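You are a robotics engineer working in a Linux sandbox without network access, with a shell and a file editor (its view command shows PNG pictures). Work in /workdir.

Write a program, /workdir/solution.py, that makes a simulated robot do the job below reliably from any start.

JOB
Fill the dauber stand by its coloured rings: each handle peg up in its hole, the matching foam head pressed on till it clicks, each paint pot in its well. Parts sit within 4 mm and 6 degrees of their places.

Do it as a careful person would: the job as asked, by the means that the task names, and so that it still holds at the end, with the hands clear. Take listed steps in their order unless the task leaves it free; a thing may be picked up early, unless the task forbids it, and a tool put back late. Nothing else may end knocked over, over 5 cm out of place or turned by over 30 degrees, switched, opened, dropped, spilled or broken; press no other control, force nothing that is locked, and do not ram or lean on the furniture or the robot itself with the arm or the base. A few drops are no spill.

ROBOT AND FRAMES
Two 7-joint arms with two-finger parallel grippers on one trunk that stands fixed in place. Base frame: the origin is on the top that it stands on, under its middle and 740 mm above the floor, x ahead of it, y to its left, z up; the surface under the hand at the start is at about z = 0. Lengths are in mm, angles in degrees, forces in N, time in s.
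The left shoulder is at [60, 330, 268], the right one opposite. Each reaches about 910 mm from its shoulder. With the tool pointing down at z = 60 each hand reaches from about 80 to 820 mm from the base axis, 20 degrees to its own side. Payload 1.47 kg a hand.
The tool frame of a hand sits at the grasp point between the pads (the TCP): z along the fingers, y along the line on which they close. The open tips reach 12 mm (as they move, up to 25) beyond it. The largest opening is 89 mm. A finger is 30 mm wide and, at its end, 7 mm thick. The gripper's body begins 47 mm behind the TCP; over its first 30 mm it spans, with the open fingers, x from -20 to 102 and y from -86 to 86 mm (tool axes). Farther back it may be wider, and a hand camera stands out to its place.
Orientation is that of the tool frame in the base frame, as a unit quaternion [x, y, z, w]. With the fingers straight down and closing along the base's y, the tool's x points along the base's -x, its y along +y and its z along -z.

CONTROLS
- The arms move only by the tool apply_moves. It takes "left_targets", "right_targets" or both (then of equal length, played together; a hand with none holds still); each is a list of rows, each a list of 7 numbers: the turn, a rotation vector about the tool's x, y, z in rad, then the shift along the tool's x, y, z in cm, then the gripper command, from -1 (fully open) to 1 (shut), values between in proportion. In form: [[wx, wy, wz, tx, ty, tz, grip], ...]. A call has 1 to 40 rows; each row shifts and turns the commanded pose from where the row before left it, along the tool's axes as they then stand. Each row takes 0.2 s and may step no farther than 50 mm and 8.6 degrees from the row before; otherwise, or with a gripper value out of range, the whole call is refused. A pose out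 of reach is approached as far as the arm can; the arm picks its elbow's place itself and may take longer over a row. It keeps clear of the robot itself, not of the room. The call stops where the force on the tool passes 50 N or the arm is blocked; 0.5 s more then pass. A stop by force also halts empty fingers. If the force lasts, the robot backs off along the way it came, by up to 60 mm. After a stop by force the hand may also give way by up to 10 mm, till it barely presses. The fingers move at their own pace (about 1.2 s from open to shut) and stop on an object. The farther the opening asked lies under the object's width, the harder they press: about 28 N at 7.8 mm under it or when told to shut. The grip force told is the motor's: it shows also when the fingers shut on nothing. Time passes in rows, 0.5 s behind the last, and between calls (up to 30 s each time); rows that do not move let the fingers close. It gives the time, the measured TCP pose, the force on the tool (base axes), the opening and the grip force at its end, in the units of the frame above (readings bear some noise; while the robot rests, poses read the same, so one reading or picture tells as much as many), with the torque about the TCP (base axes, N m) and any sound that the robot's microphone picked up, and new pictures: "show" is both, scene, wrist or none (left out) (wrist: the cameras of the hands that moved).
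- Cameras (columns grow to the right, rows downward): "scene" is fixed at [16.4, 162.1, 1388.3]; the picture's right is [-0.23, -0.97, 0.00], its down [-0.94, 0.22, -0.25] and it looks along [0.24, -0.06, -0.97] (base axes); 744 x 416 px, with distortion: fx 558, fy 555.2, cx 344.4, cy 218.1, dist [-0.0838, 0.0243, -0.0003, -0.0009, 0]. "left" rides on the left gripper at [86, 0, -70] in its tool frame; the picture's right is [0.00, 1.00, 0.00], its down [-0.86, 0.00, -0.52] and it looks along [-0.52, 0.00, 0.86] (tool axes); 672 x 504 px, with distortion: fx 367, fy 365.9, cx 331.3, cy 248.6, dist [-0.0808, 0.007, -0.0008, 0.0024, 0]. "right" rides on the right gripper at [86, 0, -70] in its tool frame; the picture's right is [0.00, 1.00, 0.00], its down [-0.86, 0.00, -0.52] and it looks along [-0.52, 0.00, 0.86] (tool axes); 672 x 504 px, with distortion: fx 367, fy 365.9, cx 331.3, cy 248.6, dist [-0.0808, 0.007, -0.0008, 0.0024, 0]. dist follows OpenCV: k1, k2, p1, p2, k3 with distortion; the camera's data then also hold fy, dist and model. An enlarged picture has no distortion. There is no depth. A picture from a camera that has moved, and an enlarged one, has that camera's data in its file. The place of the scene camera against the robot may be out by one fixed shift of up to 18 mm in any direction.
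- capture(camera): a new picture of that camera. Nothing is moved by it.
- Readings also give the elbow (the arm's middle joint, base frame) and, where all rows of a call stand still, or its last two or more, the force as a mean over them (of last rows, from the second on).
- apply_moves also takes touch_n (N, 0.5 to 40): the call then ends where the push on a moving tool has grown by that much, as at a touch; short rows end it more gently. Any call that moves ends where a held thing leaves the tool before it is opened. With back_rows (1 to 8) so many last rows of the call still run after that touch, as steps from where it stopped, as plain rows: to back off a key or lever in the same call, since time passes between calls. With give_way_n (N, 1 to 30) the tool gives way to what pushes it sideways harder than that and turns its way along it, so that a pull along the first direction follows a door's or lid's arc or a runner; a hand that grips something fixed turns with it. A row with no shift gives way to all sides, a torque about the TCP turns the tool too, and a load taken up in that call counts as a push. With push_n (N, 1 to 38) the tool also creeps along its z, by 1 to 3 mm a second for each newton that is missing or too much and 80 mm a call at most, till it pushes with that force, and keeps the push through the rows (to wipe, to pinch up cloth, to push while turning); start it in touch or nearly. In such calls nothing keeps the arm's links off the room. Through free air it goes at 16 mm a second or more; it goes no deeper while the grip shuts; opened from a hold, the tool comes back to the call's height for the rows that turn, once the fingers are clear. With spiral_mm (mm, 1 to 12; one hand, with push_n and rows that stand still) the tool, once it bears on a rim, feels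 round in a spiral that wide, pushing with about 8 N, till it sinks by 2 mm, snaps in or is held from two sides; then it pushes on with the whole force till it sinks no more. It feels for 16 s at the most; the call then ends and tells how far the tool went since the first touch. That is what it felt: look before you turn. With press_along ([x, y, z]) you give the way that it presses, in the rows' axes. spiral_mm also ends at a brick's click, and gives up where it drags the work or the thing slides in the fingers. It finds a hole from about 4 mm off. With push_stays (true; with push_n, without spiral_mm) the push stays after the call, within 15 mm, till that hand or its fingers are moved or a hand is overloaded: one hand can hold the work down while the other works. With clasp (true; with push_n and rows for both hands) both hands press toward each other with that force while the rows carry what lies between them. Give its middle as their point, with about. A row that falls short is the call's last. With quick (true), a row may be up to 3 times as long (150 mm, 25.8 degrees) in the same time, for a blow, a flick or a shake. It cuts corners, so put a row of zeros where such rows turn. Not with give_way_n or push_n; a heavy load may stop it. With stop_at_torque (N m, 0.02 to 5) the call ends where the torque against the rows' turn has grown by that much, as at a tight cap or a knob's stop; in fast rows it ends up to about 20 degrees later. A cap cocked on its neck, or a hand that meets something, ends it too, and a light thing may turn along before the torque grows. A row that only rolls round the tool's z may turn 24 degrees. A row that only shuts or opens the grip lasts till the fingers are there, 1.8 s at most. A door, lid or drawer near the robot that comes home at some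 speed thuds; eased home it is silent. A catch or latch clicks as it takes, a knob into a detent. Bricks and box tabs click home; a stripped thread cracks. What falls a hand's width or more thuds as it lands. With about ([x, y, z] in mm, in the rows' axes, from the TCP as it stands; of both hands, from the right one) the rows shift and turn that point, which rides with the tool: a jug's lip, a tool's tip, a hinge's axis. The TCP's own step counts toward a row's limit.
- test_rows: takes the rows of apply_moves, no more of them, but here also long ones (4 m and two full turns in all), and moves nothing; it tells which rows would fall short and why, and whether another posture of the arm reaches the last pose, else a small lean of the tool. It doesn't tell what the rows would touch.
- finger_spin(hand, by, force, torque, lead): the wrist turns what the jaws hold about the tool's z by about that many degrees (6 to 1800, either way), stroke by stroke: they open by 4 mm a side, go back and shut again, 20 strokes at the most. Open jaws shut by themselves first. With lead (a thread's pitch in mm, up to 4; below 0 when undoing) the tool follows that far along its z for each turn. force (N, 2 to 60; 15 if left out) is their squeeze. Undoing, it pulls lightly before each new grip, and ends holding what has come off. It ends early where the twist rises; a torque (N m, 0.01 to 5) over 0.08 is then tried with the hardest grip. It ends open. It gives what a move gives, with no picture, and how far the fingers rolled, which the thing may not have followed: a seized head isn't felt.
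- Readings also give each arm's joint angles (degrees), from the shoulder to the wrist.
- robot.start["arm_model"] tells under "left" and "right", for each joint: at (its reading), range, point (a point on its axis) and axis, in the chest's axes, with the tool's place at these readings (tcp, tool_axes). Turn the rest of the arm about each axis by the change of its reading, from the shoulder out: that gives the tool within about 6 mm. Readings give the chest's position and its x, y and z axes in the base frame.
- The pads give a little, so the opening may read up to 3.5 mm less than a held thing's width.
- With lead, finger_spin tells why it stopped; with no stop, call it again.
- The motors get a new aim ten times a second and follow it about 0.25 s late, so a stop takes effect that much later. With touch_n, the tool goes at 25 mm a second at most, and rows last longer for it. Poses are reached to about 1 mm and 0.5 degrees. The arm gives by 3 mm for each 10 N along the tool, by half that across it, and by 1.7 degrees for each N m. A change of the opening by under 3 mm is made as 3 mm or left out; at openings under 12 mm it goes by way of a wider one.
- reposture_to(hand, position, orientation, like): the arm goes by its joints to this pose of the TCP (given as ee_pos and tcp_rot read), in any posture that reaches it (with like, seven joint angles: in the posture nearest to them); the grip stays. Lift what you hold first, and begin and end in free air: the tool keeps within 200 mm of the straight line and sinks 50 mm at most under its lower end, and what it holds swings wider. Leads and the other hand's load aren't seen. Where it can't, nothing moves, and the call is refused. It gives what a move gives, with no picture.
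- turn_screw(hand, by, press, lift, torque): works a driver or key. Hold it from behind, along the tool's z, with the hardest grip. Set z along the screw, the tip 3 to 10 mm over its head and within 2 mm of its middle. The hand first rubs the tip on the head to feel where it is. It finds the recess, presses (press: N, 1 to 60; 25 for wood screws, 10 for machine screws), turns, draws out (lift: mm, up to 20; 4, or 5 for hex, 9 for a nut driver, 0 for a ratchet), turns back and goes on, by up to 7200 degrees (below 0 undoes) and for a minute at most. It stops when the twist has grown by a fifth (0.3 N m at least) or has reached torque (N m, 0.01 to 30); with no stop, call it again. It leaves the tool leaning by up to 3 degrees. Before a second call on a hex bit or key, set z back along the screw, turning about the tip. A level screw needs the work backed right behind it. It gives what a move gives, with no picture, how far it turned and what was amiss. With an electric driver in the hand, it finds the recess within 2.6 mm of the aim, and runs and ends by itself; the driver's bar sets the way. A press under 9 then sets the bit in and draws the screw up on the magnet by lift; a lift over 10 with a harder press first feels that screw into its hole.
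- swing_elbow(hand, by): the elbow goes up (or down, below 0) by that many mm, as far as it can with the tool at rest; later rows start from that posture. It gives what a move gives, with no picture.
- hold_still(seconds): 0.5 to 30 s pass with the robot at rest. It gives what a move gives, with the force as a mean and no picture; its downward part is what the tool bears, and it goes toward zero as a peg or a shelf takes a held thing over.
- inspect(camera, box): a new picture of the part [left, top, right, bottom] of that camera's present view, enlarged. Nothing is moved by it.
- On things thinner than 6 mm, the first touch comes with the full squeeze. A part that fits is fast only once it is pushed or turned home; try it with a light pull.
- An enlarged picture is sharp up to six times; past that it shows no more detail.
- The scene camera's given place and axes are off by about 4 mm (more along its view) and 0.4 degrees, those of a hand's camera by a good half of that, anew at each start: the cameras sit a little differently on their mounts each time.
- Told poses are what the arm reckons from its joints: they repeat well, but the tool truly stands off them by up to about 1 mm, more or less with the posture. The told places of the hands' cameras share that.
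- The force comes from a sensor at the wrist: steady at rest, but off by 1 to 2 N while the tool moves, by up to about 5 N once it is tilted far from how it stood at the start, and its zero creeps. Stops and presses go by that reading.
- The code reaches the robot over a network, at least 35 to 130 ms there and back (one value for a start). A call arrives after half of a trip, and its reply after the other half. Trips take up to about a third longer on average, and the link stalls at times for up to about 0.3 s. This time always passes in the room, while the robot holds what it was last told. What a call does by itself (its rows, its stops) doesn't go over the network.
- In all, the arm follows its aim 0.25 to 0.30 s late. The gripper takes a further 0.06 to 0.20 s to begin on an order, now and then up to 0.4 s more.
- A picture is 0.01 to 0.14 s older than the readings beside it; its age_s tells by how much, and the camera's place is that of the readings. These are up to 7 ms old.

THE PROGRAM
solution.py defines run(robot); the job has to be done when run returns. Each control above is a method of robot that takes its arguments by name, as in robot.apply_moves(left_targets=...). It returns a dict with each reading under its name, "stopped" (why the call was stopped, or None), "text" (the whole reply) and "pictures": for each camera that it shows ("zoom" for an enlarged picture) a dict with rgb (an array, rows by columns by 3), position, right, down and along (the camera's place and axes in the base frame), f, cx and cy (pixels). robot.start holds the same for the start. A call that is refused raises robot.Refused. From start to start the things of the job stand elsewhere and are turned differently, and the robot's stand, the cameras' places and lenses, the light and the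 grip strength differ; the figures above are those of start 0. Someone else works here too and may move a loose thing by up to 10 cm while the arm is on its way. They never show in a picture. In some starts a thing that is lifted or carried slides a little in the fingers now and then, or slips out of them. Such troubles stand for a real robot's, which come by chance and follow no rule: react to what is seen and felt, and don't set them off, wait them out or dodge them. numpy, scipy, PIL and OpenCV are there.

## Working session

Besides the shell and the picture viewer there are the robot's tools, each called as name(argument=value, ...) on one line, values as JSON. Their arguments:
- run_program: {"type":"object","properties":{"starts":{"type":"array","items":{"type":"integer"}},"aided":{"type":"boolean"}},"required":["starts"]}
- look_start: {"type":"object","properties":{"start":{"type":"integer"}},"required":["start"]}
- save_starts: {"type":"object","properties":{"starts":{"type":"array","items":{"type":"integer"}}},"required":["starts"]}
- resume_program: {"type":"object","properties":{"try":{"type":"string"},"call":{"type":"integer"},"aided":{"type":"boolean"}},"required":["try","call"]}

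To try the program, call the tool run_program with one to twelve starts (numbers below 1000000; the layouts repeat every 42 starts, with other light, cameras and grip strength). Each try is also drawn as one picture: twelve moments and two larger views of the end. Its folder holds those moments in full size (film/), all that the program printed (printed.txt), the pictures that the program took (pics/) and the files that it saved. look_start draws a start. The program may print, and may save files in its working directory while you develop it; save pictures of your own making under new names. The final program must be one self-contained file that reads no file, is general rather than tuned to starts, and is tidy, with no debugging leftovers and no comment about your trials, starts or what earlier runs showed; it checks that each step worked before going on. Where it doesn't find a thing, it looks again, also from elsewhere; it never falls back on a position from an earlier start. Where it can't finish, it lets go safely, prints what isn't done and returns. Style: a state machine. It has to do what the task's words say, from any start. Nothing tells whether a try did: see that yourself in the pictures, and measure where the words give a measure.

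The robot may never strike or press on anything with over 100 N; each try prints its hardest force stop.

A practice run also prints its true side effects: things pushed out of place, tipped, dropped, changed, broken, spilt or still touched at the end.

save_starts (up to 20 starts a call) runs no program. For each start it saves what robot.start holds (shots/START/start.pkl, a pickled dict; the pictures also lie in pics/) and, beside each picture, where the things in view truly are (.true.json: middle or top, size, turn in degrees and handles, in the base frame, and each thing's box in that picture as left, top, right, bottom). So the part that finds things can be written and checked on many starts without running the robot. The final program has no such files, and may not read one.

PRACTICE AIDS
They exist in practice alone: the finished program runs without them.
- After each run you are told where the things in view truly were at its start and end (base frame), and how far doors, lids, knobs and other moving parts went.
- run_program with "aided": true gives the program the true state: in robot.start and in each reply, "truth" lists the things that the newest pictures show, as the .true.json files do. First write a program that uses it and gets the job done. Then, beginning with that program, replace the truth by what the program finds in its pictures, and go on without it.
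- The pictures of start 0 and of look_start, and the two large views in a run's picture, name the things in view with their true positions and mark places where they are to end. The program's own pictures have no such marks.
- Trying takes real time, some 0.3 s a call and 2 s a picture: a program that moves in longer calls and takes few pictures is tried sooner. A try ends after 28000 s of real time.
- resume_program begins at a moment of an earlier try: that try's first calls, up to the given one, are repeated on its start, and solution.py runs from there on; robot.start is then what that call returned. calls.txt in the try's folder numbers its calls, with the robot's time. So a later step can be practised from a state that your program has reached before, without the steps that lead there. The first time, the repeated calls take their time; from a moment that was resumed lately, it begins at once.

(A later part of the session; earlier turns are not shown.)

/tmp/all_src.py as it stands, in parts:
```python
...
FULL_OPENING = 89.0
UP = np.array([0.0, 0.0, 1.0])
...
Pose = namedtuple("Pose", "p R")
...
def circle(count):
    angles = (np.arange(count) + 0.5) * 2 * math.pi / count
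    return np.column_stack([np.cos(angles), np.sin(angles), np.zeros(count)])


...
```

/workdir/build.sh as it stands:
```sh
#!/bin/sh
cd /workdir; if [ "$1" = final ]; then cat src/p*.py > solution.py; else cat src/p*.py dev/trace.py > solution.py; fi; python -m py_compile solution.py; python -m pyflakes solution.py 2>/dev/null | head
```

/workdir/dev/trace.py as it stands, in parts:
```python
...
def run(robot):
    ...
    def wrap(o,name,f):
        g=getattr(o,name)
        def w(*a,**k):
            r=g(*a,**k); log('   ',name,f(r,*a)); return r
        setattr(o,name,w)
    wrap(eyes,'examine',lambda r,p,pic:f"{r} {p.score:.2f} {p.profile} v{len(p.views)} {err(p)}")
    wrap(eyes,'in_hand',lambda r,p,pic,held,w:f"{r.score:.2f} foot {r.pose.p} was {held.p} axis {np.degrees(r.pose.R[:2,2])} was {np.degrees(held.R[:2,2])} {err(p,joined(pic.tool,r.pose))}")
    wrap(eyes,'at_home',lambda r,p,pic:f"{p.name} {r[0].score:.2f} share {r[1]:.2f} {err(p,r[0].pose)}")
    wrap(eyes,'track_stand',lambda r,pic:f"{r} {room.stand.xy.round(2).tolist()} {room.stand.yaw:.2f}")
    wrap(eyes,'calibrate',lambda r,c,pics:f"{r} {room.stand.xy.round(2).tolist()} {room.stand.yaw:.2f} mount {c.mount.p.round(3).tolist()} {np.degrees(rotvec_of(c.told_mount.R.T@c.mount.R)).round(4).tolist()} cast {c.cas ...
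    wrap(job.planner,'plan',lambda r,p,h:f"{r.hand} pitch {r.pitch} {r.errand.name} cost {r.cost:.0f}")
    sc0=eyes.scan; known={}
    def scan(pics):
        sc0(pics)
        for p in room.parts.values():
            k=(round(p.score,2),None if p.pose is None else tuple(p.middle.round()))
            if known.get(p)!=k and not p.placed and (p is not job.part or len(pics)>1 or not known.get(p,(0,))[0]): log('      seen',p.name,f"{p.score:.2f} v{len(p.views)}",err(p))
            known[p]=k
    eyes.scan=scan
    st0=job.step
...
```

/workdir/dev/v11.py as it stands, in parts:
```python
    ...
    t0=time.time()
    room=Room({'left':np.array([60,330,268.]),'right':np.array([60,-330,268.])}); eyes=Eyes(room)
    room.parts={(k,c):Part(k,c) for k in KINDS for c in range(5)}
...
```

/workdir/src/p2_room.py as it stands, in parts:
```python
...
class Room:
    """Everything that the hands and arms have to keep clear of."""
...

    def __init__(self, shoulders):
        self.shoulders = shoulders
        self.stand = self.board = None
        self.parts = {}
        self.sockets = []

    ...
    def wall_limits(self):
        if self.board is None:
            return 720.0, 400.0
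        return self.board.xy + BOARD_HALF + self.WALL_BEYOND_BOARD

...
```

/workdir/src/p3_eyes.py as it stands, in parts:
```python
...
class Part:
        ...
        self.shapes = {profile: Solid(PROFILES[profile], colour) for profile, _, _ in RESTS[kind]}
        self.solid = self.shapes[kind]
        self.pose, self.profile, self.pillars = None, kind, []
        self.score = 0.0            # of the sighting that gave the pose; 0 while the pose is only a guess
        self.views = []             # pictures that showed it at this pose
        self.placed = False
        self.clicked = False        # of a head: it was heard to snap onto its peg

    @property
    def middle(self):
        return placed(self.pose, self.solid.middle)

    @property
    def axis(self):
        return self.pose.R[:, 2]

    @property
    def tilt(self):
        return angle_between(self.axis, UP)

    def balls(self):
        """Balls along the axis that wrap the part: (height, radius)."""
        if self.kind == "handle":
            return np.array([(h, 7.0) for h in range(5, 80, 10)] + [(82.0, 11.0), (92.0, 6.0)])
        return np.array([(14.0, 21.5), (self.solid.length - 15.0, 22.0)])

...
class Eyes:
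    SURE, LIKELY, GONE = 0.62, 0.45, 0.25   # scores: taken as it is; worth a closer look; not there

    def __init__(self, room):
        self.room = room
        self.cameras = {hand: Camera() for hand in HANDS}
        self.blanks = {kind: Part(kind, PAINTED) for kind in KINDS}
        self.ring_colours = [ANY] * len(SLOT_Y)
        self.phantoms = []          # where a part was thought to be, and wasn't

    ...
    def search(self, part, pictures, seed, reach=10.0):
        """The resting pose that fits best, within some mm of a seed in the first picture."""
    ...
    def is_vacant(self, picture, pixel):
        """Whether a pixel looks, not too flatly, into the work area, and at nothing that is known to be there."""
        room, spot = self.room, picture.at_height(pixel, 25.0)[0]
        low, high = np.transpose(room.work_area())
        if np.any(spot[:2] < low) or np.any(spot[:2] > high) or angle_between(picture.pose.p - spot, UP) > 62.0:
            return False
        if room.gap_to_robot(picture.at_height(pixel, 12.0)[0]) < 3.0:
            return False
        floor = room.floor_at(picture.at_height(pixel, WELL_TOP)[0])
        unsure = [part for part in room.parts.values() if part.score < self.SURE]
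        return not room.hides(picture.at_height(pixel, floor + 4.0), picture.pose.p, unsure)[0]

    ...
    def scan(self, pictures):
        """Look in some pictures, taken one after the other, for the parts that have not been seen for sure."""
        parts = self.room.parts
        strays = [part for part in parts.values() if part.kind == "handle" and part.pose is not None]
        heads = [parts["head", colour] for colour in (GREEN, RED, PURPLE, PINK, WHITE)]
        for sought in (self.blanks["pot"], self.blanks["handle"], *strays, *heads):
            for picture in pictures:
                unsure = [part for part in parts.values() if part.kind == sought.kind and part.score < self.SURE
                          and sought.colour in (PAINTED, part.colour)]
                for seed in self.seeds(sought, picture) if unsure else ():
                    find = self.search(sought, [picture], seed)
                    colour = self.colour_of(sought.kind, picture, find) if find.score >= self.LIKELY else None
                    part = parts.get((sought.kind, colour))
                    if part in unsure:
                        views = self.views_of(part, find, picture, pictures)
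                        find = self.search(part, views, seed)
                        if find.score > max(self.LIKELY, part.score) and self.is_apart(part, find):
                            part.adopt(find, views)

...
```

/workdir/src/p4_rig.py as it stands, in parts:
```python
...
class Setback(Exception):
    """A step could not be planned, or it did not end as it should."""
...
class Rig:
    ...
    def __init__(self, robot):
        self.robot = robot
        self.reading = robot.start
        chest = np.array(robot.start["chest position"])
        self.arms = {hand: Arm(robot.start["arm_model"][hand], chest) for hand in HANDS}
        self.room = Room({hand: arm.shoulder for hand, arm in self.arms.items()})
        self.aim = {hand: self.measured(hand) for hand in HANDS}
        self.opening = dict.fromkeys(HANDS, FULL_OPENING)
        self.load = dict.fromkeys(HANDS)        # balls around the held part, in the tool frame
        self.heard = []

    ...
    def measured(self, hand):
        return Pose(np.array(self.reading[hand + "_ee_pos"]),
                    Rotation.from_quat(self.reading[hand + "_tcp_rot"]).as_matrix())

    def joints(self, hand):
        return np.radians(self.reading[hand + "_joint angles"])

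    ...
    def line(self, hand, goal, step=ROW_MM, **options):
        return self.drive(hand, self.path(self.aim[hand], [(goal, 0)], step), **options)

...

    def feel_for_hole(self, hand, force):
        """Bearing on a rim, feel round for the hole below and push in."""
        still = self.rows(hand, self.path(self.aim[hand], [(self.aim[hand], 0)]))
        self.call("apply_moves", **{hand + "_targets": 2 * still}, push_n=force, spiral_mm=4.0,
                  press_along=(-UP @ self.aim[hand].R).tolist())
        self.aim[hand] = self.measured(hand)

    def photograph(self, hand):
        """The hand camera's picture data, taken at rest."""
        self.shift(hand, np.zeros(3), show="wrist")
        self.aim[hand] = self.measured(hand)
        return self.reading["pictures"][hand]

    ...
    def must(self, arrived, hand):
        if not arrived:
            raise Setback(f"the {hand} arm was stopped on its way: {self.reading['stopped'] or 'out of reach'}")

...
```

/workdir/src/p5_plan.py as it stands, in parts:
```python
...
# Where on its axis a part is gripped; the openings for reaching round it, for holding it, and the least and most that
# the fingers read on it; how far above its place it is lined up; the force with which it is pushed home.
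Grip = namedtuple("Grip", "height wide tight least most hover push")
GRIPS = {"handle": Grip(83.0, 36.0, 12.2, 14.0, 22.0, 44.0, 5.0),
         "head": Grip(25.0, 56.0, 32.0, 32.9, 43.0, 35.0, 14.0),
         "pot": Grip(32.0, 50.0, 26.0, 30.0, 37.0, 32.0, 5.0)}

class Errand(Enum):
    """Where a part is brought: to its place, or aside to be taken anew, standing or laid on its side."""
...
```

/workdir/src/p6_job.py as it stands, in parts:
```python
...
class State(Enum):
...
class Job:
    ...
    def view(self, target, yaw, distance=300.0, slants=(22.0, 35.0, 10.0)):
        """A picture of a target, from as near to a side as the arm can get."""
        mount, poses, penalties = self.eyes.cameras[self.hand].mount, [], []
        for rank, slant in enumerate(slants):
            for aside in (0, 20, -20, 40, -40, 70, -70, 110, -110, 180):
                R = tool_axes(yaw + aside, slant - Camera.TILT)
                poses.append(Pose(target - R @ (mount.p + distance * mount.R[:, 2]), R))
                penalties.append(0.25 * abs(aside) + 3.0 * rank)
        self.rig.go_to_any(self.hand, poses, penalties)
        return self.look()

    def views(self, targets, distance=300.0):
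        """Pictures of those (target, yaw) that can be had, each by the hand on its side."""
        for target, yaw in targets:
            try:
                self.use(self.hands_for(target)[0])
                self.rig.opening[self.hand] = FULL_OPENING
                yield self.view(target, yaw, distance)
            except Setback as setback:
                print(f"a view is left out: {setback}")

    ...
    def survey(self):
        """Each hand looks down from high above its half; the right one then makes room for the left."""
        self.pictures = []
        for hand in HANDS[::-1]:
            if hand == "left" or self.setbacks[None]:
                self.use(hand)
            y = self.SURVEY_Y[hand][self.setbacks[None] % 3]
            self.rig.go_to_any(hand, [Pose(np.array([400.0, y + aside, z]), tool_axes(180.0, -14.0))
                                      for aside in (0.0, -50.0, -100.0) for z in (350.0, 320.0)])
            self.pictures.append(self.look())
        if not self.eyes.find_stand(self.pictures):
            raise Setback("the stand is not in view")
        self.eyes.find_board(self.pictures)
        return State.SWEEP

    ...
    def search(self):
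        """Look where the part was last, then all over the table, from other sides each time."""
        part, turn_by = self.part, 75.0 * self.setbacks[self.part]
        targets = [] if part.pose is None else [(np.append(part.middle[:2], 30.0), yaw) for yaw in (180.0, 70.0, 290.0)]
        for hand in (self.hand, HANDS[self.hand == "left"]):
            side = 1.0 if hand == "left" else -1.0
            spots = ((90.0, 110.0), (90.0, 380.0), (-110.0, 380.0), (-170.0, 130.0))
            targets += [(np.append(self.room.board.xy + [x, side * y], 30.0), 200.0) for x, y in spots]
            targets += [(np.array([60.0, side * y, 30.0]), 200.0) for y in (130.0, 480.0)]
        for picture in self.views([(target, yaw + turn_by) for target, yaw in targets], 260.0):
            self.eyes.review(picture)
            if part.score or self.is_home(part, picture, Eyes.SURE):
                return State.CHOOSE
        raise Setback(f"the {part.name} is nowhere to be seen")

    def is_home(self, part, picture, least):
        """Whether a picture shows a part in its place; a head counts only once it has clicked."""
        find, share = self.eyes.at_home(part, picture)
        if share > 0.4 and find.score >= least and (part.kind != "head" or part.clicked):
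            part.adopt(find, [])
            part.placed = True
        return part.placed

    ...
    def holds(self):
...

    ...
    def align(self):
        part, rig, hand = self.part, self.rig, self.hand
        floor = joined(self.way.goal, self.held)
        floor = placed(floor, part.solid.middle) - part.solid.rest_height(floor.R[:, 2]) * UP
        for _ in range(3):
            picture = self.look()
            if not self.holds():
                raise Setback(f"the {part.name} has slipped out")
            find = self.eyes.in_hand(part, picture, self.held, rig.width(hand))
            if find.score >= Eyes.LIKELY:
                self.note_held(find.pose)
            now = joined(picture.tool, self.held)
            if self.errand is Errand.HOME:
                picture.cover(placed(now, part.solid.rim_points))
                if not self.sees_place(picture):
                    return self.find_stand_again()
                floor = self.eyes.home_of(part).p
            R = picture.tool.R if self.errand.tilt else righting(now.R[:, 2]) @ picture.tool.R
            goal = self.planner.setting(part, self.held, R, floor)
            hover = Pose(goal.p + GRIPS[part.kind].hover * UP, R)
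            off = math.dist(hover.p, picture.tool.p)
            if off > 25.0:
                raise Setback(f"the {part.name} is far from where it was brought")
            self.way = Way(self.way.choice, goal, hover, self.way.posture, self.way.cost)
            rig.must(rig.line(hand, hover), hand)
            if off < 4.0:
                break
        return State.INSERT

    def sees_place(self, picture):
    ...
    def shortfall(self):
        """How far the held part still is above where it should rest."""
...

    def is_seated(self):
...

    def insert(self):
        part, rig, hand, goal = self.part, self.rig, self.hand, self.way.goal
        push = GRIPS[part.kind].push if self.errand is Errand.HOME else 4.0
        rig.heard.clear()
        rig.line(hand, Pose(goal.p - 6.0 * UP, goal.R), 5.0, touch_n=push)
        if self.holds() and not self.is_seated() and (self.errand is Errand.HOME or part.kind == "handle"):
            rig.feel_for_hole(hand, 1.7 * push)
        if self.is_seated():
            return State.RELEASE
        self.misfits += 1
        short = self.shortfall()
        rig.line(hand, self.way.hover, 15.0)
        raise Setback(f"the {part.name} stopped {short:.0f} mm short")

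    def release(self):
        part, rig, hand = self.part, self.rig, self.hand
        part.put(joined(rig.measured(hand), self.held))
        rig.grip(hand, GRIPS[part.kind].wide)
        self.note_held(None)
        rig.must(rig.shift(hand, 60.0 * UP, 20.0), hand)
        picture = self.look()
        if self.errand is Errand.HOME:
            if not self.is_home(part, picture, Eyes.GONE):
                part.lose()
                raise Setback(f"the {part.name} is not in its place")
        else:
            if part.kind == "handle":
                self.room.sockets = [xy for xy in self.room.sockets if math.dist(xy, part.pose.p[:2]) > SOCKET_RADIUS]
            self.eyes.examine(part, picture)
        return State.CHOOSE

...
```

```bash
cd /workdir; cut -c1-230 runs/011_start0/trace.txt | head -150
```

```text
SURVEY  t 0.0
    pic 1 right tcp [400.2, -219.7, 349.6] w 88.8 yaw -180 lean -14 track 0.5 0.28
  >> survey: no way for the left hand
  !! SETBACK
RECOVER  t 8.8
SURVEY  t 8.8
    call reposture_to {'hand': 'left'} t 13.3 stopped: None [] z [380.1 235.1 367. ] w 88.8 F [0.0, -0.1, 0.2]
    pic 2 right tcp [399.6, -100.2, 350.3] w 88.8 yaw 180 lean -14 track 0.5 0.34
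    pic 3 left tcp [399.8, 49.7, 349.7] w 88.8 yaw -180 lean -14 track 0.5 0.16
SWEEP  t 24.1
    pic 4 left tcp [347.8, 84.5, 227.6] w 88.8 yaw -180 lean -11 track 0.3 0.18
    pic 5 left tcp [329.7, 58.1, 227.2] w 88.8 yaw 110 lean -11 track 0.6 0.35
    pic 6 left tcp [297.8, 66.3, 227.7] w 88.8 yaw 40 lean -11 track 0.4 0.19
    calibrate True [318.05, 80.15] -0.07 mount [87.992, -3.301, -73.389] [0.0403, -0.0683, 0.0283] cast [0.0078, -0.0747] board [381.0, 85.7]
    pic 7 left tcp [418.1, 381.7, 223.5] w 88.8 yaw 180 lean -9 track 1.6 0.39
    pic 8 left tcp [365.4, 352.3, 221.7] w 88.8 yaw 70 lean -9 track 0.5 0.45
    call reposture_to {'hand': 'left'} t 50.7 stopped: None [] z [158.9 136.7 230.2] w 88.8 F [0.0, -0.3, 0.1]
    pic 9 left tcp [158.6, 136.8, 208.4] w 88.8 yaw -180 lean 4 track 0.7 0.22
    call reposture_to {'hand': 'right'} t 60.5 stopped: None [] z [344.8  82.1 320.4] w 88.8 F [0.3, -0.3, 0.5]
    pic 10 right tcp [345.8, 80.5, 227.6] w 88.8 yaw 180 lean -11 track 0.6 0.12
    pic 11 right tcp [328.0, 106.5, 227.6] w 88.8 yaw -110 lean -11 track 0.4 0.07
    pic 12 right tcp [296.7, 98.1, 226.4] w 88.8 yaw -40 lean -11 track 1.0 0.29
    calibrate True [317.76, 79.47] -0.48 mount [86.932, 1.125, -70.172] [-0.3052, 0.2904, 0.0831] cast [0.098, -0.1238] board [380.0, 79.7]
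    pic 13 right tcp [420.1, -217.5, 225.9] w 88.8 yaw -180 lean -9 track 1.7 0.40
    pic 14 right tcp [363.8, -184.7, 224.6] w 88.8 yaw -70 lean -9 track 0.4 0.15
    pic 15 right tcp [119.1, -138.9, 224.0] w 88.8 yaw -180 lean -9 track 1.7 0.48
      seen white handle 0.77 v3 [337.  298.3  57.1] tilt 0.1 ERR [0.  0.3 0.1] /0
      seen pink handle 0.72 v3 [255.  298.4  57. ] tilt 0.0 ERR [ 0.   0.4 -0. ] /0
      seen purple handle 0.74 v3 [337.1 374.3  57. ] tilt 0.1 ERR [ 0.1  0.3 -0. ] /0
      seen red handle 0.87 v3 [255.2 450.4  57. ] tilt 0.1 ERR [0.2 0.4 0. ] /0
      seen green handle 0.82 v3 [255.2 374.4  57. ] tilt 0.1 ERR [ 0.2  0.4 -0. ] /0
      seen white head 0.54 v3 [ 226.3 -315.2   30.1] tilt 0.1 ERR [-2.7  0.8  0.1] /0
      seen pink head 0.68 v3 [ 336.1 -213.3   30.3] tilt 0.1 ERR [-0.9  0.7  0.3] /0
      seen purple head 0.71 v3 [ 158.4 -193.7   21.2] tilt 0.0 ERR [-1.6  2.3  0.2] /0
      seen red head 0.73 v3 [210.6 -81.8  30.1] tilt 0.0 ERR [-1.4  0.2  0.1] /0
      seen green head 0.81 v3 [ 312.  -117.6   30.3] tilt 0.1 ERR [-0.   0.4  0.3] /0
      seen white pot 0.63 v3 [ 342.3 -320.6   31.6] tilt 0.1 ERR [-1.7  0.4 -0.4] /0
      seen pink pot 0.67 v3 [487.8 209.   31.5] tilt 0.0 ERR [-0.2 -0.  -0.5] /0
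      seen purple pot 0.61 v3 [408.9 -41.2  31.6] tilt 0.1 ERR [-0.1 -0.2 -0.4] /0
      seen red pot 0.75 v3 [392.1 402.1  31.6] tilt 0.0 ERR [ 0.1  0.1 -0.4] /0
      seen green pot 0.77 v3 [ 460.5 -178.5   31.6] tilt 0.0 ERR [-0.5 -0.5 -0.4] /0
    cpu 94
CHOOSE  t 85.2
APPROACH pink handle t 85.2
    plan left pitch 12.0 HOME cost 9
    pic 16 left tcp [257.3, 297.3, 171.8] w 36.0 yaw 165 lean 12 track 0.6 0.24
    examine True 0.73 handle in socket v3 [254.7 298.   57. ] tilt 0.1 ERR [-0.3  0.  -0. ] /0
GRASP pink handle t 123.5
CARRY pink handle t 134.5
ALIGN pink handle t 136.7
    pic 17 left tcp [348.7, 142.7, 153.3] w 19.7 yaw -180 lean 12 track 0.6 0.25
    in_hand 0.46 foot [17.3 -0.6 90.9] was [18.2 -0.  90.7] axis [-11.8   0.5] was [-12.2   0. ] [346.5 142.7 108.8] tilt 0.5 ERR [-0.5 -0.3 -0.2] /1
    track_stand True [317.76, 80.15] -0.03
INSERT pink handle t 139.4
    call apply_moves {'touch_n': 5.0} t 142.1 stopped: stopped in row 10 (left hand): the force on the tool changed by as much as was asked; the commanded pose now lies on the row's line, as far along as the tool got [] z [348.7 1
RELEASE pink handle t 142.1
    pic 18 left tcp [348.0, 144.3, 169.0] w 36.0 yaw -180 lean 12 track 0.9 0.00
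    at_home pink handle 0.49 share 0.67 [346.6 144.   65. ] tilt 0.3 ERR [-0.4  0.  -0. ] /0
CHOOSE pink handle t 145.2
APPROACH white handle t 145.2
    plan left pitch 0.0 HOME cost 2
    pic 19 left tcp [337.5, 297.8, 171.4] w 36.0 yaw 165 lean -0 track 0.9 0.39
    examine True 0.75 handle in socket v3 [336.8 298.1  57.1] tilt 0.1 ERR [-0.2  0.1  0.1] /0
GRASP white handle t 147.9
CARRY white handle t 160.3
ALIGN white handle t 162.1
    pic 20 left tcp [347.3, 208.8, 154.8] w 19.7 yaw 135 lean 0 track 1.0 0.41
    in_hand 0.51 foot [ 0.4  0.7 92.8] was [ 0.3 -0.  93.2] axis [ 0.1 -0.4] was [-0.1  0. ] [347.  208.1 110. ] tilt 0.9 ERR [0.  0.1 0. ] /1
    track_stand True [317.38, 80.01] -0.07
INSERT white handle t 164.0
    call apply_moves {'touch_n': 5.0} t 166.7 stopped: stopped in row 10 (left hand): the force on the tool changed by as much as was asked; the commanded pose now lies on the row's line, as far along as the tool got [] z [346.6 2
RELEASE white handle t 166.7
    pic 21 left tcp [346.3, 208.9, 170.0] w 36.0 yaw 135 lean -0 track 0.7 0.00
    at_home white handle 0.72 share 0.67 [346.5 208.2  65. ] tilt 0.2 ERR [-0.5  0.2 -0. ] /0
CHOOSE white handle t 170.1
APPROACH purple handle t 170.1
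    plan left pitch 0.0 HOME cost 1
    pic 22 left tcp [338.0, 373.7, 172.7] w 36.0 yaw 165 lean 0 track 1.3 0.21
    examine True 0.67 handle in socket v3 [336.9 374.2  57. ] tilt 0.1 ERR [-0.1  0.2  0. ] /0
GRASP purple handle t 174.1
CARRY purple handle t 183.2
ALIGN purple handle t 186.4
    pic 23 left tcp [345.4, 81.0, 153.6] w 19.7 yaw 150 lean 0 track 0.7 0.20
    in_hand 0.36 foot [-0.2 -0.1 93. ] was [ 1.2 -0.  92.5] axis [0.3 0.2] was [-0.2  0. ] [345.1  80.8 108.6] tilt 0.6 ERR [-0.9  0.8 -0.4] /1
    track_stand True [317.55, 80.04] -0.10
INSERT purple handle t 188.3
    call apply_moves {'touch_n': 5.0} t 191.0 stopped: stopped in row 10 (left hand): the force on the tool changed by as much as was asked; the commanded pose now lies on the row's line, as far along as the tool got [] z [346.7  
RELEASE purple handle t 191.0
    pic 24 left tcp [345.9, 80.6, 169.1] w 36.0 yaw 150 lean 0 track 1.0 0.11
    at_home purple handle 0.41 share 0.67 [346.5  80.2  65. ] tilt 0.4 ERR [-0.5  0.2 -0. ] /0
CHOOSE purple handle t 194.2
APPROACH green handle t 194.2
    plan left pitch 12.0 HOME cost 8
    pic 25 left tcp [258.1, 375.2, 171.5] w 36.0 yaw -180 lean 12 track 1.2 0.13
    examine True 0.80 handle in socket v3 [254.8 374.   57.1] tilt 0.1 ERR [-0.2  0.   0.1] /0
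GRASP green handle t 198.9
CARRY green handle t 209.2
ALIGN green handle t 212.7
    pic 26 left tcp [348.6, -47.5, 153.2] w 19.7 yaw -165 lean 12 track 0.6 0.23
    in_hand 0.60 foot [16.2 -1.  91.8] was [16.8 -0.  91.2] axis [-12.2   0.8] was [-11.8   0. ] [345.2 -48.1 108. ] tilt 0.9 ERR [-1.8 -0.1 -1. ] /1
    track_stand True [317.97, 80.06] -0.10
INSERT green handle t 215.3
    call apply_moves {'touch_n': 5.0} t 218.1 stopped: stopped in row 10 (left hand): the force on the tool changed by as much as was asked; the commanded pose now lies on the row's line, as far along as the tool got [] z [349.9 -
RELEASE green handle t 218.1
    pic 27 left tcp [349.7, -47.2, 169.7] w 36.0 yaw -165 lean 12 track 0.3 0.00
    at_home green handle 0.54 share 0.66 [346.5 -48.   65. ] tilt 0.5 ERR [-0.5  0.   0. ] /0
CHOOSE green handle t 221.4
APPROACH red handle t 221.4
    plan left pitch 12.0 HOME cost 6
    pic 28 left tcp [256.9, 451.0, 172.8] w 36.0 yaw -150 lean 12 track 1.1 0.33
    examine True 0.79 handle in socket v3 [254.9 450.   57.1] tilt 0.0 ERR [-0.1 -0.   0.1] /0
GRASP red handle t 227.2
CARRY red handle t 236.2
ALIGN red handle t 239.4
    pic 29 left tcp [348.8, 16.2, 154.1] w 19.7 yaw -165 lean 12 track 0.3 0.30
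    in_hand 0.63 foot [16.9 -0.1 91.9] was [17.4 -0.  91.6] axis [-11.9   0.2] was [-11.8   0. ] [346.4  15.7 108.7] tilt 0.4 ERR [-0.6 -0.3 -0.3] /0
    track_stand True [317.87, 79.79] -0.05
INSERT red handle t 241.2
    call apply_moves {'touch_n': 5.0} t 244.2 stopped: stopped in row 11 (left hand): the force on the tool changed by as much as was asked; the commanded pose now lies on the row's line, as far along as the tool got [] z [349.2  
RELEASE red handle t 244.2
    pic 30 left tcp [348.8, 16.8, 170.1] w 36.5 yaw -165 lean 12 track 0.6 0.11
    at_home red handle 0.58 share 0.67 [346.7  16.1  65. ] tilt 0.4 ERR [-0.3  0.1 -0. ] /0
CHOOSE red handle t 247.3
APPROACH green head t 247.3
    plan right pitch 0.0 HOME cost 4
    pic 31 right tcp [311.0, -117.4, 114.1] w 55.9 yaw 105 lean -0 track 1.0 0.23
    examine True 0.85 head v3 [ 311.5 -117.3   30.3] tilt 0.1 ERR [-0.5  0.7  0.3] /0
    cpu 8
GRASP green head t 255.1
CARRY green head t 270.4
ALIGN green head t 272.6
    pic 32 right tcp [346.5, -49.8, 172.8] w 40.1 yaw 105 lean -1 track 0.8 0.20
    in_hand 0.88 foot [ 0.1  0.5 35. ] was [-1.   0.  34.8] axis [-0.5 -0.8] was [0.3 0. ] [346.3 -49.9 159.1] tilt 1.0 ERR [-0.7  0.1  0.1] /0
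    track_stand True [318.23, 80.91] -0.43
    at_home green handle 0.42 share 0.54 [346.2 -47.4  65. ] tilt 0.2 ERR [-0.8  0.6  0. ] /0
INSERT green head t 274.4
    call apply_moves {'touch_n': 14.0} t 276.8 stopped: None ['heard: snap'] z [347.1 -46.4 137.2] w 40.1 F [-0.6, -1.4, 12.3]
RELEASE green head t 276.8
    pic 33 right tcp [345.1, -47.3, 191.6] w 55.7 yaw 105 lean 1 track 0.8 0.35
    at_home green head 0.91 share 1.00 [346.4 -47.8 124. ] tilt 0.2 ERR [-0.6  0.2  0. ] /1
CHOOSE green head t 280.9
APPROACH red head t 280.9
    plan right pitch 0.0 HOME cost 3
    pic 34 right tcp [210.1, -82.2, 113.9] w 55.7 yaw 90 lean -0 track 0.7 0.38
    examine True 0.85 head v3 [211.3 -80.9  30.1] tilt 0.1 ERR [-0.7  1.1  0.1] /0
    cpu 6
GRASP red head t 283.9
CARRY red head t 297.0
ALIGN red head t 300.0
    pic 35 right tcp [347.1, 16.8, 174.0] w 40.1 yaw 75 lean 0 track 0.7 0.13
```

View /workdir/runs/011_start0/film.png

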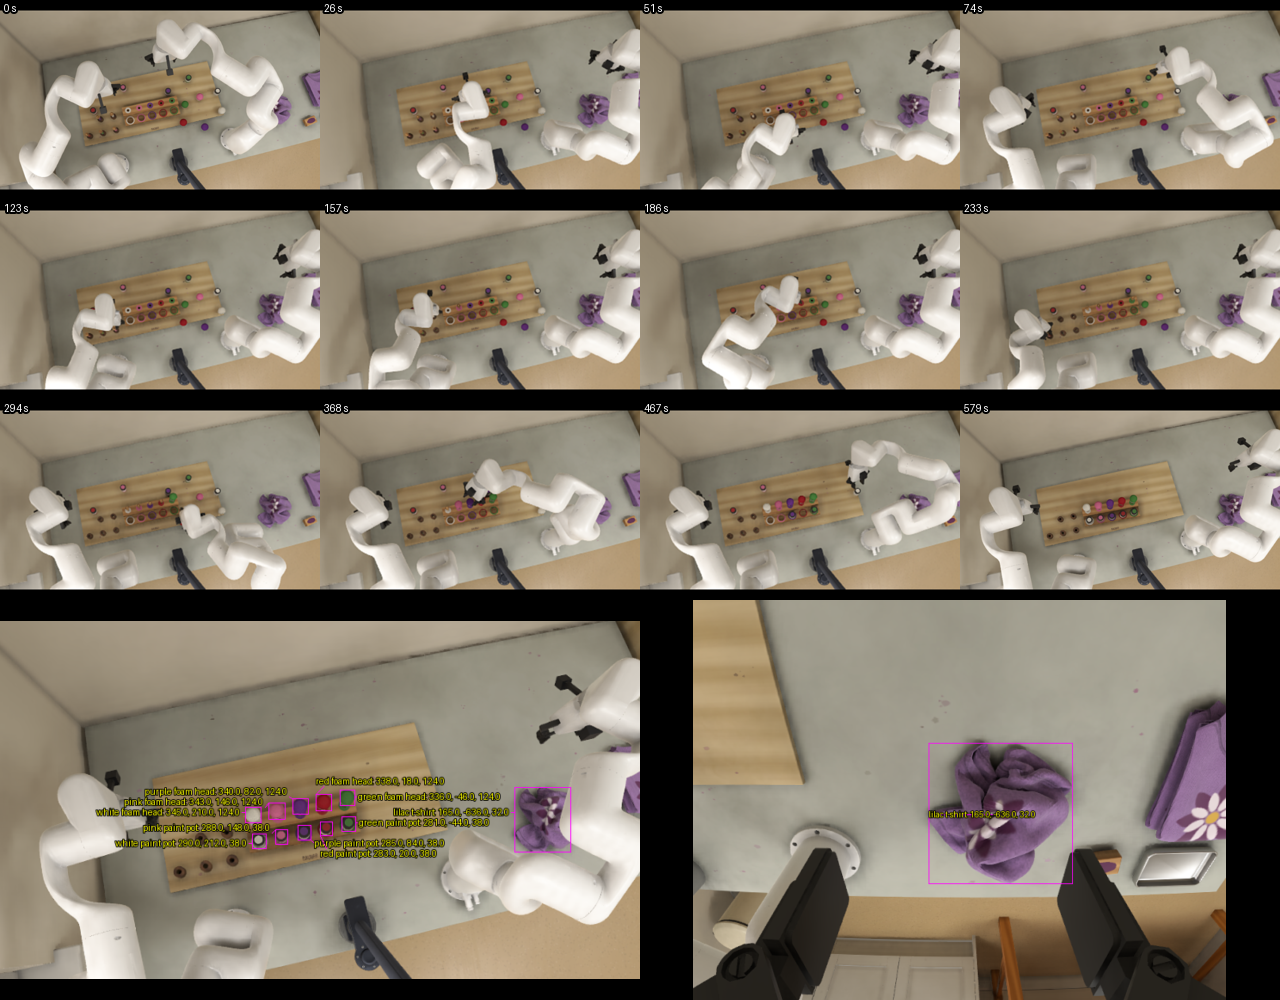

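```bash
cd /workdir; cat > dev/tr.sh <<'E'
#!/bin/sh
sed -e 's/stopped in row \([0-9]*\) ([a-z]* hand): the force on the tool changed by as much as was asked; the commanded pose now lies on the row.s line, as far along as the tool got/TOUCH\1/' -e 's/call apply_moves//' -e 's/ \+/ /g' -e 's/tcp \[/[/' "$@" | grep -v -e '^CHOOSE' -e '^CARRY' -e '^GRASP' -e '^ALIGN' -e '^INSERT' -e '^RELEASE' -e '^ cpu'
E
chmod +x dev/tr.sh; tail -n +150 runs/011_start0/trace.txt | dev/tr.sh | grep -v -e ' plan' | cut -c1-190; tail -3 runs/011_start0/calls.txt
```

```text
 pic 35 right [347.1, 16.8, 174.0] w 40.1 yaw 75 lean 0 track 0.7 0.13
 in_hand 0.90 foot [ 0.6 0.2 35.8] was [-0.1 0. 35.7] axis [-1.2 0.2] was [-0.1 -0. ] [346.8 16.8 159.4] tilt 1.0 ERR [-0.2 0.8 -0.6] /0
 track_stand True [317.79, 81.26] -0.41
 at_home red handle 0.40 share 0.58 [346.2 17. 65. ] tilt 0.1 ERR [-0.8 1. 0. ] /0
 {'touch_n': 14.0} t 304.2 stopped: None ['heard: snap'] z [348.1 17.9 138.2] w 40.1 F [-1.0, -1.3, 10.9]
 pic 36 right [346.2, 17.7, 193.1] w 55.7 yaw 75 lean 1 track 0.5 0.28
 at_home red head 0.88 share 1.00 [346.1 16.1 124. ] tilt 0.1 ERR [-0.9 1.1 -0. ] /1
APPROACH pink head t 308.1
 pic 37 right [334.6, -212.9, 112.8] w 55.7 yaw 30 lean -0 track 2.0 0.33
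 examine True 0.78 head v3 [ 336.6 -212.9 30.3] tilt 0.0 ERR [-0.4 1.1 0.3] /0
 pic 38 right [347.6, 143.8, 174.4] w 40.1 yaw 180 lean -0 track 1.4 0.30
 in_hand 0.74 foot [-0.2 0.5 36.6] was [ 0. 0. 36.6] axis [-0.5 -0.5] was [0.1 0. ] [347.3 143.6 159. ] tilt 0.7 ERR [-0.7 -0.4 -1. ] /0
 track_stand True [317.0, 79.44] -0.45
 at_home pink handle 0.40 share 0.56 [346.5 143.3 65. ] tilt 0.3 ERR [-0.5 -0.7 0. ] /0
 {'touch_n': 14.0} t 335.9 stopped: None ['heard: snap'] z [347.5 145.3 138.6] w 40.1 F [-0.4, -1.3, 8.6]
 pic 39 right [345.9, 144.6, 193.4] w 55.7 yaw 180 lean 0 track 1.6 0.08
 at_home pink head 0.71 share 1.00 [346.9 142.9 123.9] tilt 0.1 ERR [-0.1 -1.1 -0.1] /1
APPROACH purple head t 339.5
 pic 40 right [180.9, -171.3, 99.6] w 55.7 yaw -135 lean 24 track 1.8 0.16
 examine True 0.73 head v3 [ 159.9 -196.9 21.1] tilt 0.1 ERR [-0.1 -0.9 0.1] /0
 pic 41 right [348.9, 75.5, 171.7] w 40.1 yaw 120 lean 24 track 1.4 0.34
 in_hand 0.77 foot [10.4 0.7 33.5] was [10.2 0. 33.5] axis [-23.5 -0.9] was [-23.5 -0. ] [346.4 79. 158.1] tilt 1.2 ERR [-0.6 0. -0.9] /0
 track_stand True [316.82, 79.99] -0.41
 at_home purple handle 0.62 share 0.68 [345.9 79.7 65. ] tilt 0.2 ERR [-1.1 -0.3 -0. ] /0
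 {'touch_n': 14.0} t 364.3 stopped: None ['heard: snap'] z [349.7 77.5 136.7] w 40.1 F [-1.3, -1.5, 10.9]
 pic 42 right [348.1, 76.0, 191.0] w 55.7 yaw 120 lean 24 track 0.8 0.28
 at_home purple head 0.80 share 1.00 [345.8 80.1 123.8] tilt 0.2 ERR [-1.2 0.1 -0.2] /1
APPROACH white head t 368.3
 call reposture_to {'hand': 'right'} t 374.4 stopped: None [] z [ 257.4 -306.7 290.1] w 55.7 F [-0.2, -0.1, 0.0]
 pic 43 right [257.2, -306.2, 107.2] w 55.7 yaw 15 lean -24 track 0.8 0.24
 examine True 0.91 head v1 [ 228.8 -314.9 30.2] tilt 0.0 ERR [-0.2 1.1 0.2] /0
 pic 44 right [343.1, 203.2, 174.0] w 40.1 yaw -120 lean -24 track 1.6 0.25
 in_hand 0.75 foot [-9.1 0.4 33.7] was [-9.7 0. 34. ] axis [22.5 -0.4] was [23.2 0. ] [345.9 207.5 160.8] tilt 1.0 ERR [ 1.9 -0.5 -0.2] /0
 track_stand True [318.24, 79.26] -0.46
 at_home white handle 0.00 share 0.17 [348.3 207. 65. ] tilt 0.0 ERR [ 1.3 -1. 0. ] /0
 {'touch_n': 14.0} t 398.7 stopped: None ['heard: snap'] z [346.4 205. 136.8] w 40.1 F [-0.2, -1.6, 7.8]
 pic 45 right [346.1, 203.7, 191.1] w 55.7 yaw -120 lean -23 track 0.8 0.35
 at_home white head 0.77 share 1.00 [348.2 207.1 124.2] tilt 0.0 ERR [ 1.2 -0.9 0.2] /1
APPROACH purple pot t 402.2
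 pic 46 right [439.0, -50.1, 113.9] w 49.7 yaw 165 lean 24 track 1.5 0.44
 examine True 0.78 pot v3 [408.8 -41.8 31.8] tilt 0.3 ERR [-0.2 -0.8 -0.2] /0
 pic 47 right [288.9, 81.1, 89.6] w 34.1 yaw -15 lean 24 track 1.2 0.30
 in_hand 0.56 foot [13.2 0.4 40. ] was [13.1 0. 39.9] axis [-22.8 -0.2] was [-23.3 -0. ] [292.9 80.3 70.2] tilt 0.6 ERR [ 0.9 -0.7 -0.8] /0
 track_stand True [318.81, 78.79] -0.51
 {'touch_n': 5.0} t 428.1 stopped: TOUCH8 [] z [288.9 79.6 56.6] w 34.1 F [0.5, -0.9, 1.6]
 pic 48 right [289.2, 80.4, 116.4] w 49.7 yaw -15 lean 23 track 0.9 0.36
 at_home purple pot 0.85 share 0.84 [292.5 79.3 37.2] tilt 0.1 ERR [ 0.5 -0.7 -0.8] /0
APPROACH green pot t 431.3
 pic 49 right [451.9, -147.5, 113.4] w 49.7 yaw -75 lean 24 track 1.0 0.24
 examine True 0.83 pot v3 [ 461. -179. 31.7] tilt 0.3 ERR [-0. -1. -0.3] /0
 pic 50 right [288.3, -48.0, 88.7] w 33.6 yaw -15 lean 24 track 0.6 0.33
 in_hand 0.67 foot [13.7 0.4 42.6] was [13.1 -0. 39.3] axis [-22.3 -0.2] was [-23.1 0. ] [292.7 -48.9 66.7] tilt 1.3 ERR [ 0.7 -0.9 -0.3] /1
 track_stand True [319.62, 78.71] -0.42
 {'touch_n': 5.0} t 453.9 stopped: TOUCH8 [] z [288.7 -48.5 59.1] w 33.6 F [-0.2, -0.8, 0.4]
 pic 51 right [289.7, -48.5, 118.9] w 49.7 yaw -15 lean 23 track 1.0 0.22
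 at_home green pot 0.82 share 0.84 [292.4 -48.8 37.2] tilt 0.2 ERR [ 0.4 -0.8 -0.8] /0
APPROACH white pot t 457.0
 pic 52 right [373.4, -312.0, 114.0] w 49.7 yaw -165 lean 24 track 0.4 0.27
 examine True 0.75 pot v3 [ 342.7 -322.1 31.1] tilt 0.3 ERR [-1.3 -1.1 -0.9] /0
 pic 53 right [292.2, 206.9, 87.0] w 34.1 yaw -0 lean 24 track 1.6 0.12
 in_hand 0.70 foot [13.9 0.3 39. ] was [13.5 -0. 39.2] axis [-23. -0.1] was [-22.9 0. ] [295.1 207.2 68.3] tilt 0.1 ERR [ 1.1 -0.8 -0.7] /0
 track_stand True [317.96, 79.54] -0.48
 {'touch_n': 5.0} t 483.9 stopped: TOUCH8 [] z [289.8 207.5 55.9] w 34.1 F [0.1, -0.9, 0.6]
 pic 54 right [290.3, 207.5, 116.2] w 49.7 yaw -0 lean 24 track 0.6 0.36
 at_home white pot 0.76 share 0.82 [293.1 207.5 37.3] tilt 0.1 ERR [ 2.1 -0.5 -0.7] /0
APPROACH pink pot t 487.2
 call reposture_to {'hand': 'right'} t 493.4 stopped: None [] z [ 329.9 -560.1 319.4] w 88.8 F [-0.4, -0.3, 0.2]
 pic 55 left [488.3, 241.1, 114.3] w 49.9 yaw -90 lean 24 track 0.7 0.39
 examine True 0.83 pot v3 [488. 208.8 31.7] tilt 0.1 ERR [ 0. -0.2 -0.3] /0
 pic 56 left [289.0, 141.6, 89.4] w 33.6 yaw 15 lean 25 track 1.3 0.54
 in_hand 0.69 foot [14.4 0.1 41.9] was [13.3 -0. 40.1] axis [-23.1 0.1] was [-23.6 0. ] [292.9 142.6 67.8] tilt 1.0 ERR [-0.1 -0.4 0.8] /1
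 track_stand True [318.45, 79.89] -0.08
 {'touch_n': 5.0} t 520.8 stopped: TOUCH8 [] z [289.2 143.2 59.7] w 33.6 F [-0.6, 0.9, 0.7]
 pic 57 left [289.4, 143.1, 119.7] w 49.7 yaw 15 lean 24 track 0.2 0.28
 at_home pink pot 0.83 share 0.83 [293.1 144.5 37.8] tilt 0.1 ERR [ 1.1 0.5 -0.2] /0
APPROACH red pot t 523.9
 pic 58 left [383.0, 370.6, 114.1] w 49.7 yaw 75 lean 24 track 0.7 0.07
 examine True 0.89 pot v3 [392.3 402.2 31.8] tilt 0.2 ERR [ 0.3 0.2 -0.2] /0
 pic 59 left [288.5, 16.4, 87.8] w 34.1 yaw -0 lean 24 track 0.5 0.16
 in_hand 0.64 foot [12.9 0.1 38.7] was [13.1 -0. 38.9] axis [-22.9 0. ] was [-23.2 0. ] [292.3 16.5 69.7] tilt 0.4 ERR [0.3 0.5 0.7] /0
 track_stand True [318.71, 80.2] -0.07
 {'touch_n': 5.0} t 547.3 stopped: TOUCH7 [] z [289.1 15.5 65.5] w 34.1 F [-0.2, 0.4, -0.4]
 {'push_n': 8.5, 'spiral_mm': 4.0, 'press_along': [0.4051618377839641, -0.0004142759077545645, 0.9142448870948051]} t 562.1 stopped: None [] z [278.8 20.6 56. ] w 33.6 F [1.7, -4.5, 5.5]
 time: 562.1 | left_ee_pos: [278.8, 20.6, 56.0] | left_tcp_rot: [-0.009, 0.978, -0.005, 0.207] | left_ft_force: [1.7, -4.5, 5.5] | left_mean force: [0.11, 0.74, 6.45] | left_ft_torque: [-0.1
 pic 60 left [278.3, 23.3, 111.6] w 49.7 yaw 1 lean 24 track 5.2 0.69
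 at_home red pot 0.71 share 0.86 [284.4 19.8 37.4] tilt 0.3 ERR [ 1.4 -0.2 -0.6] /0
INSPECT t 565.6
 pic 61 left [239.0, 84.3, 248.4] w 49.7 yaw 0 lean 4 track 0.9 0.17
 pic 62 left [355.3, 9.1, 249.3] w 49.7 yaw 120 lean 4 track 1.0 0.16
 track_stand True [311.74, 82.94] -2.06
 at_home white handle 0.56 share 0.33 [345.1 209.7 65. ] tilt 0.4 ERR [ 0.1 -0.3 0. ] /0
 at_home white handle 0.00 share 0.00 [345.3 209.8 65. ] tilt 0.0 ERR [ 0.3 -0.2 0. ] /0
 at_home pink handle 0.38 share 0.32 [342.6 145.7 65. ] tilt 0.7 ERR [-0.4 -0.3 0. ] /0
 at_home pink handle 0.00 share 0.06 [343. 145.9 65. ] tilt 0.0 ERR [ 0. -0.1 0. ] /0
 at_home purple handle 0.42 share 0.28 [341.1 81.9 65. ] tilt 0.7 ERR [ 0.1 -0.1 0. ] /0
 at_home purple handle 0.33 share 0.26 [340.6 82.2 65. ] tilt 0.5 ERR [-0.4 0.2 0. ] /0
 at_home red handle 0.41 share 0.27 [338.8 17.8 65. ] tilt 0.7 ERR [ 0.8 -0.2 0. ] /0
 at_home red handle 0.13 share 0.15 [338.9 18.2 65. ] tilt 0.9 ERR [0.9 0.2 0. ] /0
 at_home green handle 0.54 share 0.33 [336.4 -46.3 65. ] tilt 0.8 ERR [ 0.4 -0.3 0. ] /0
 at_home green handle 0.00 share 0.00 [336.1 -46. 65. ] tilt 0.0 ERR [ 0.1 -0. 0. ] /0
 at_home white head 0.83 share 0.74 [345.9 209.8 124.2] tilt 0.1 ERR [ 0.9 -0.2 0.2] /0
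 at_home white head 0.00 share 0.00 [345.3 210.1 124.2] tilt 0.0 ERR [0.3 0.1 0.2] /0
 at_home pink head 0.88 share 0.44 [343.5 145.7 124.3] tilt 0.0 ERR [ 0.5 -0.3 0.3] /1
 at_home pink head 0.00 share 0.32 [343. 146.2 124.3] tilt 0.2 ERR [0. 0.2 0.3] /1
 at_home purple head 0.93 share 1.00 [340.8 81.7 124.1] tilt 0.1 ERR [ 0.8 -0.3 0.1] /1
 at_home purple head 0.80 share 1.00 [340.2 82.2 124.2] tilt 0.1 ERR [0.2 0.2 0.2] /1
 at_home red head 0.00 share 0.52 [338.3 18.5 124.2] tilt 0.0 ERR [0.3 0.5 0.2] /1
 at_home red head 0.82 share 1.00 [337.8 17.9 124.2] tilt 0.2 ERR [-0.2 -0.1 0.2] /1
 at_home green head 0.90 share 1.00 [336. -46.4 124.2] tilt 0.2 ERR [ 0. -0.4 0.2] /1
 at_home green head 0.67 share 1.00 [335.5 -46.1 124.3] tilt 0.1 ERR [-0.5 -0.1 0.3] /1
 at_home white pot 0.82 share 0.80 [290.6 212.5 37.4] tilt 0.1 ERR [ 0.6 0.5 -0.6] /0
 at_home white pot 0.39 share 0.48 [290.4 212.9 37.5] tilt 0.0 ERR [ 0.4 0.9 -0.5] /0
 at_home pink pot 0.73 share 0.82 [288.8 148.3 37.5] tilt 0.1 ERR [ 0.8 0.3 -0.5] /0
 at_home pink pot 0.19 share 0.34 [288.6 148.7 37.5] tilt 0.1 ERR [ 0.6 0.7 -0.5] /0
 at_home purple pot 0.83 share 0.82 [285.2 83.6 37.6] tilt 0.1 ERR [ 0.2 -0.4 -0.4] /0
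 at_home purple pot 0.77 share 0.37 [285.2 84. 37.5] tilt 0.0 ERR [ 0.2 -0. -0.5] /0
 at_home red pot 0.83 share 0.82 [282.8 20.3 37.6] tilt 0.0 ERR [-0.2 0.3 -0.4] /0
 at_home red pot 0.59 share 0.68 [282.6 20.5 37.5] tilt 0.0 ERR [-0.4 0.5 -0.5] /0
 at_home green pot 0.84 share 0.82 [281.2 -44.3 37.5] tilt 0.0 ERR [ 0.2 -0.3 -0.5] /0
 at_home green pot 0.00 share 0.30 [281.2 -44. 37.5] tilt 0.0 ERR [ 0.2 -0. -0.5] /0
FINISH t 573.7
 >> The stand is filled.
END 578.5 cpu 169.688660216
337 573.7 s apply_moves
338 575.7 s test_rows
339 578.5 s apply_moves
```

```bash
cd /workdir; python - <<'E'
import re
def sub(p,*pairs):
    s=open(p).read()
    for a,b in pairs:
        assert s.count(a)==1,(p,a,s.count(a))
        s=s.replace(a,b)
    open(p,'w').write(s)
s=open('src/p4_rig.py').read()
a=s.index("    def feel_for_hole"); b=s.index("    def photograph")
s=s[:a]+'''    def home_in(self, hand, goal):
        """Reach a near pose closely, by making up for what the readings show to be missing."""
        for _ in range(4):
            self.must(self.line(hand, goal, 8.0), hand)
            self.aim[hand] = self.measured(hand)
            if math.dist(self.aim[hand].p[:2], goal.p[:2]) < 0.3:
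                break

'''+s[b:]
open('src/p4_rig.py','w').write(s)
sub('src/p4_rig.py',("        self.room = Room({hand: arm.shoulder for hand, arm in self.arms.items()})\n",
'''        centres, radii, _ = self.arms["left"].balls(self.joints("left")[None])
        self.room = Room({hand: arm.shoulder for hand, arm in self.arms.items()}, (centres[0, :, 1] + radii).max())
'''))
sub('src/p2_room.py',('''    def __init__(self, shoulders):
        self.shoulders = shoulders
''','''    def __init__(self, shoulders, leftmost):
        self.shoulders = shoulders
        self.leftmost = leftmost        # how far left the robot reached at the start
'''),("            return 720.0, 400.0","            return 720.0, self.leftmost + 5.0"))
sub('src/p3_eyes.py',('''    def balls(self):''','''    @property
    def sure(self):
        """Whether one picture showed it plainly, or several agree."""
        return self.score >= (Eyes.SURE if len(self.views) < 2 else Eyes.AGREED)

    def balls(self):'''),
("    SURE, LIKELY, GONE = 0.62, 0.45, 0.25   # scores: taken as it is; worth a closer look; not there","    # Scores: taken as it is from one view, or from several; worth a closer look; not there.\n    SURE, AGREED, LIKELY, GONE = 0.62, 0.53, 0.45, 0.25"),
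("if part.score < self.SURE]\n","if not part.sure]\n"),
("part.kind == sought.kind and part.score < self.SURE","part.kind == sought.kind and not part.sure"),
("                    find = self.search(sought, [picture], seed)\n","                    if all(part.sure for part in unsure):\n                        break\n                    find = self.search(sought, [picture], seed)\n"),
("if not part.sure]\n        return not","if not (part.sure or part.placed)]\n        return not"),
("part.kind == sought.kind and not part.sure\n                          and sought","part.kind == sought.kind and not part.sure\n                          and not part.placed and sought"))
sub('src/p5_plan.py',('''# the fingers read on it; how far above its place it is lined up; the force with which it is pushed home.
Grip = namedtuple("Grip", "height wide tight least most hover push")
GRIPS = {"handle": Grip(83.0, 36.0, 12.2, 14.0, 22.0, 44.0, 5.0),
         "head": Grip(25.0, 56.0, 32.0, 32.9, 43.0, 35.0, 14.0),
         "pot": Grip(32.0, 50.0, 26.0, 30.0, 37.0, 32.0, 5.0)}''','''# the fingers read on it; how far above its place it is lined up, how deep it goes in, and with what force.
Grip = namedtuple("Grip", "height wide tight least most hover depth push")
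GRIPS = {"handle": Grip(83.0, 36.0, 12.2, 14.0, 22.0, 48.0, 32.0, 5.0),
         "head": Grip(25.0, 56.0, 32.0, 32.9, 43.0, 35.0, 10.0, 16.0),
         "pot": Grip(32.0, 50.0, 26.0, 30.0, 37.0, 32.0, 12.0, 5.0)}'''))
s=open('src/p6_job.py').read()
a=s.index("    def insert(self"); b=s.index("    def release(self")
s=s[:a]+'''    def insert(self):
        """Lower the part till it is home; where it meets a rim, lift it and try a little to each side."""
        part, rig, hand, goal, grip = self.part, self.rig, self.hand, self.way.goal, GRIPS[self.part.kind]
        fitted = self.errand is Errand.HOME or part.kind == "handle"
        rig.heard.clear()
        for aside in [np.zeros(3), *((1.1 + 0.7 * self.misfits) * circle(6))] if fitted else [np.zeros(3)]:
            if fitted:
                rig.home_in(hand, Pose(goal.p + aside + (grip.depth + 5.0) * UP, goal.R))
            rig.line(hand, Pose(goal.p + aside - 6.0 * UP, goal.R), 5.0, touch_n=grip.push if fitted else 4.0)
            short = self.shortfall()
            if self.is_seated():
                return State.RELEASE
            if not self.holds() or short > grip.depth + 4.0:
                break
        self.misfits += 1
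        rig.line(hand, self.way.hover, 15.0)
        raise Setback(f"the {part.name} stopped {short:.0f} mm short")

'''+s[b:]
open('src/p6_job.py','w').write(s)
sub('src/p6_job.py',('''        mount, poses, penalties = self.eyes.cameras[self.hand].mount, [], []
''','''        mount, poses, penalties = self.eyes.cameras[self.hand].mount, [], []
        if self.held is None:
            self.rig.opening[self.hand] = FULL_OPENING
'''),("                self.rig.opening[self.hand] = FULL_OPENING\n                yield","                yield"),
("for aside in (0.0, -50.0, -100.0) for z","for aside in (0.0, -50.0, -100.0, -150.0, -200.0) for z"),
("self.is_home(part, picture, Eyes.SURE)","self.is_home(part, picture, Eyes.AGREED)"),
('''            if find.score >= Eyes.LIKELY:
                handle.put''','''            if find.score >= Eyes.GONE + 0.1:
                handle.put'''),
('''            rig.must(rig.line(hand, hover), hand)
            if off < 4.0:
                break
''','''            if off < 4.0:
                break
            rig.must(rig.line(hand, hover), hand)
'''))
sub('dev/trace.py',("    sc0=eyes.scan;","    wrap(rig,'home_in',lambda r,h,g:f\"{rig.measured(h).p-g.p} t {rig.reading['time']}\")\n    sc0=eyes.scan;"))
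E
sed -i "s/'right':np.array(\[60,-330,268.\])})/'right':np.array([60,-330,268.])},500)/" dev/vis.py dev/v11.py; ./build.sh
```

```text
(no output)
```

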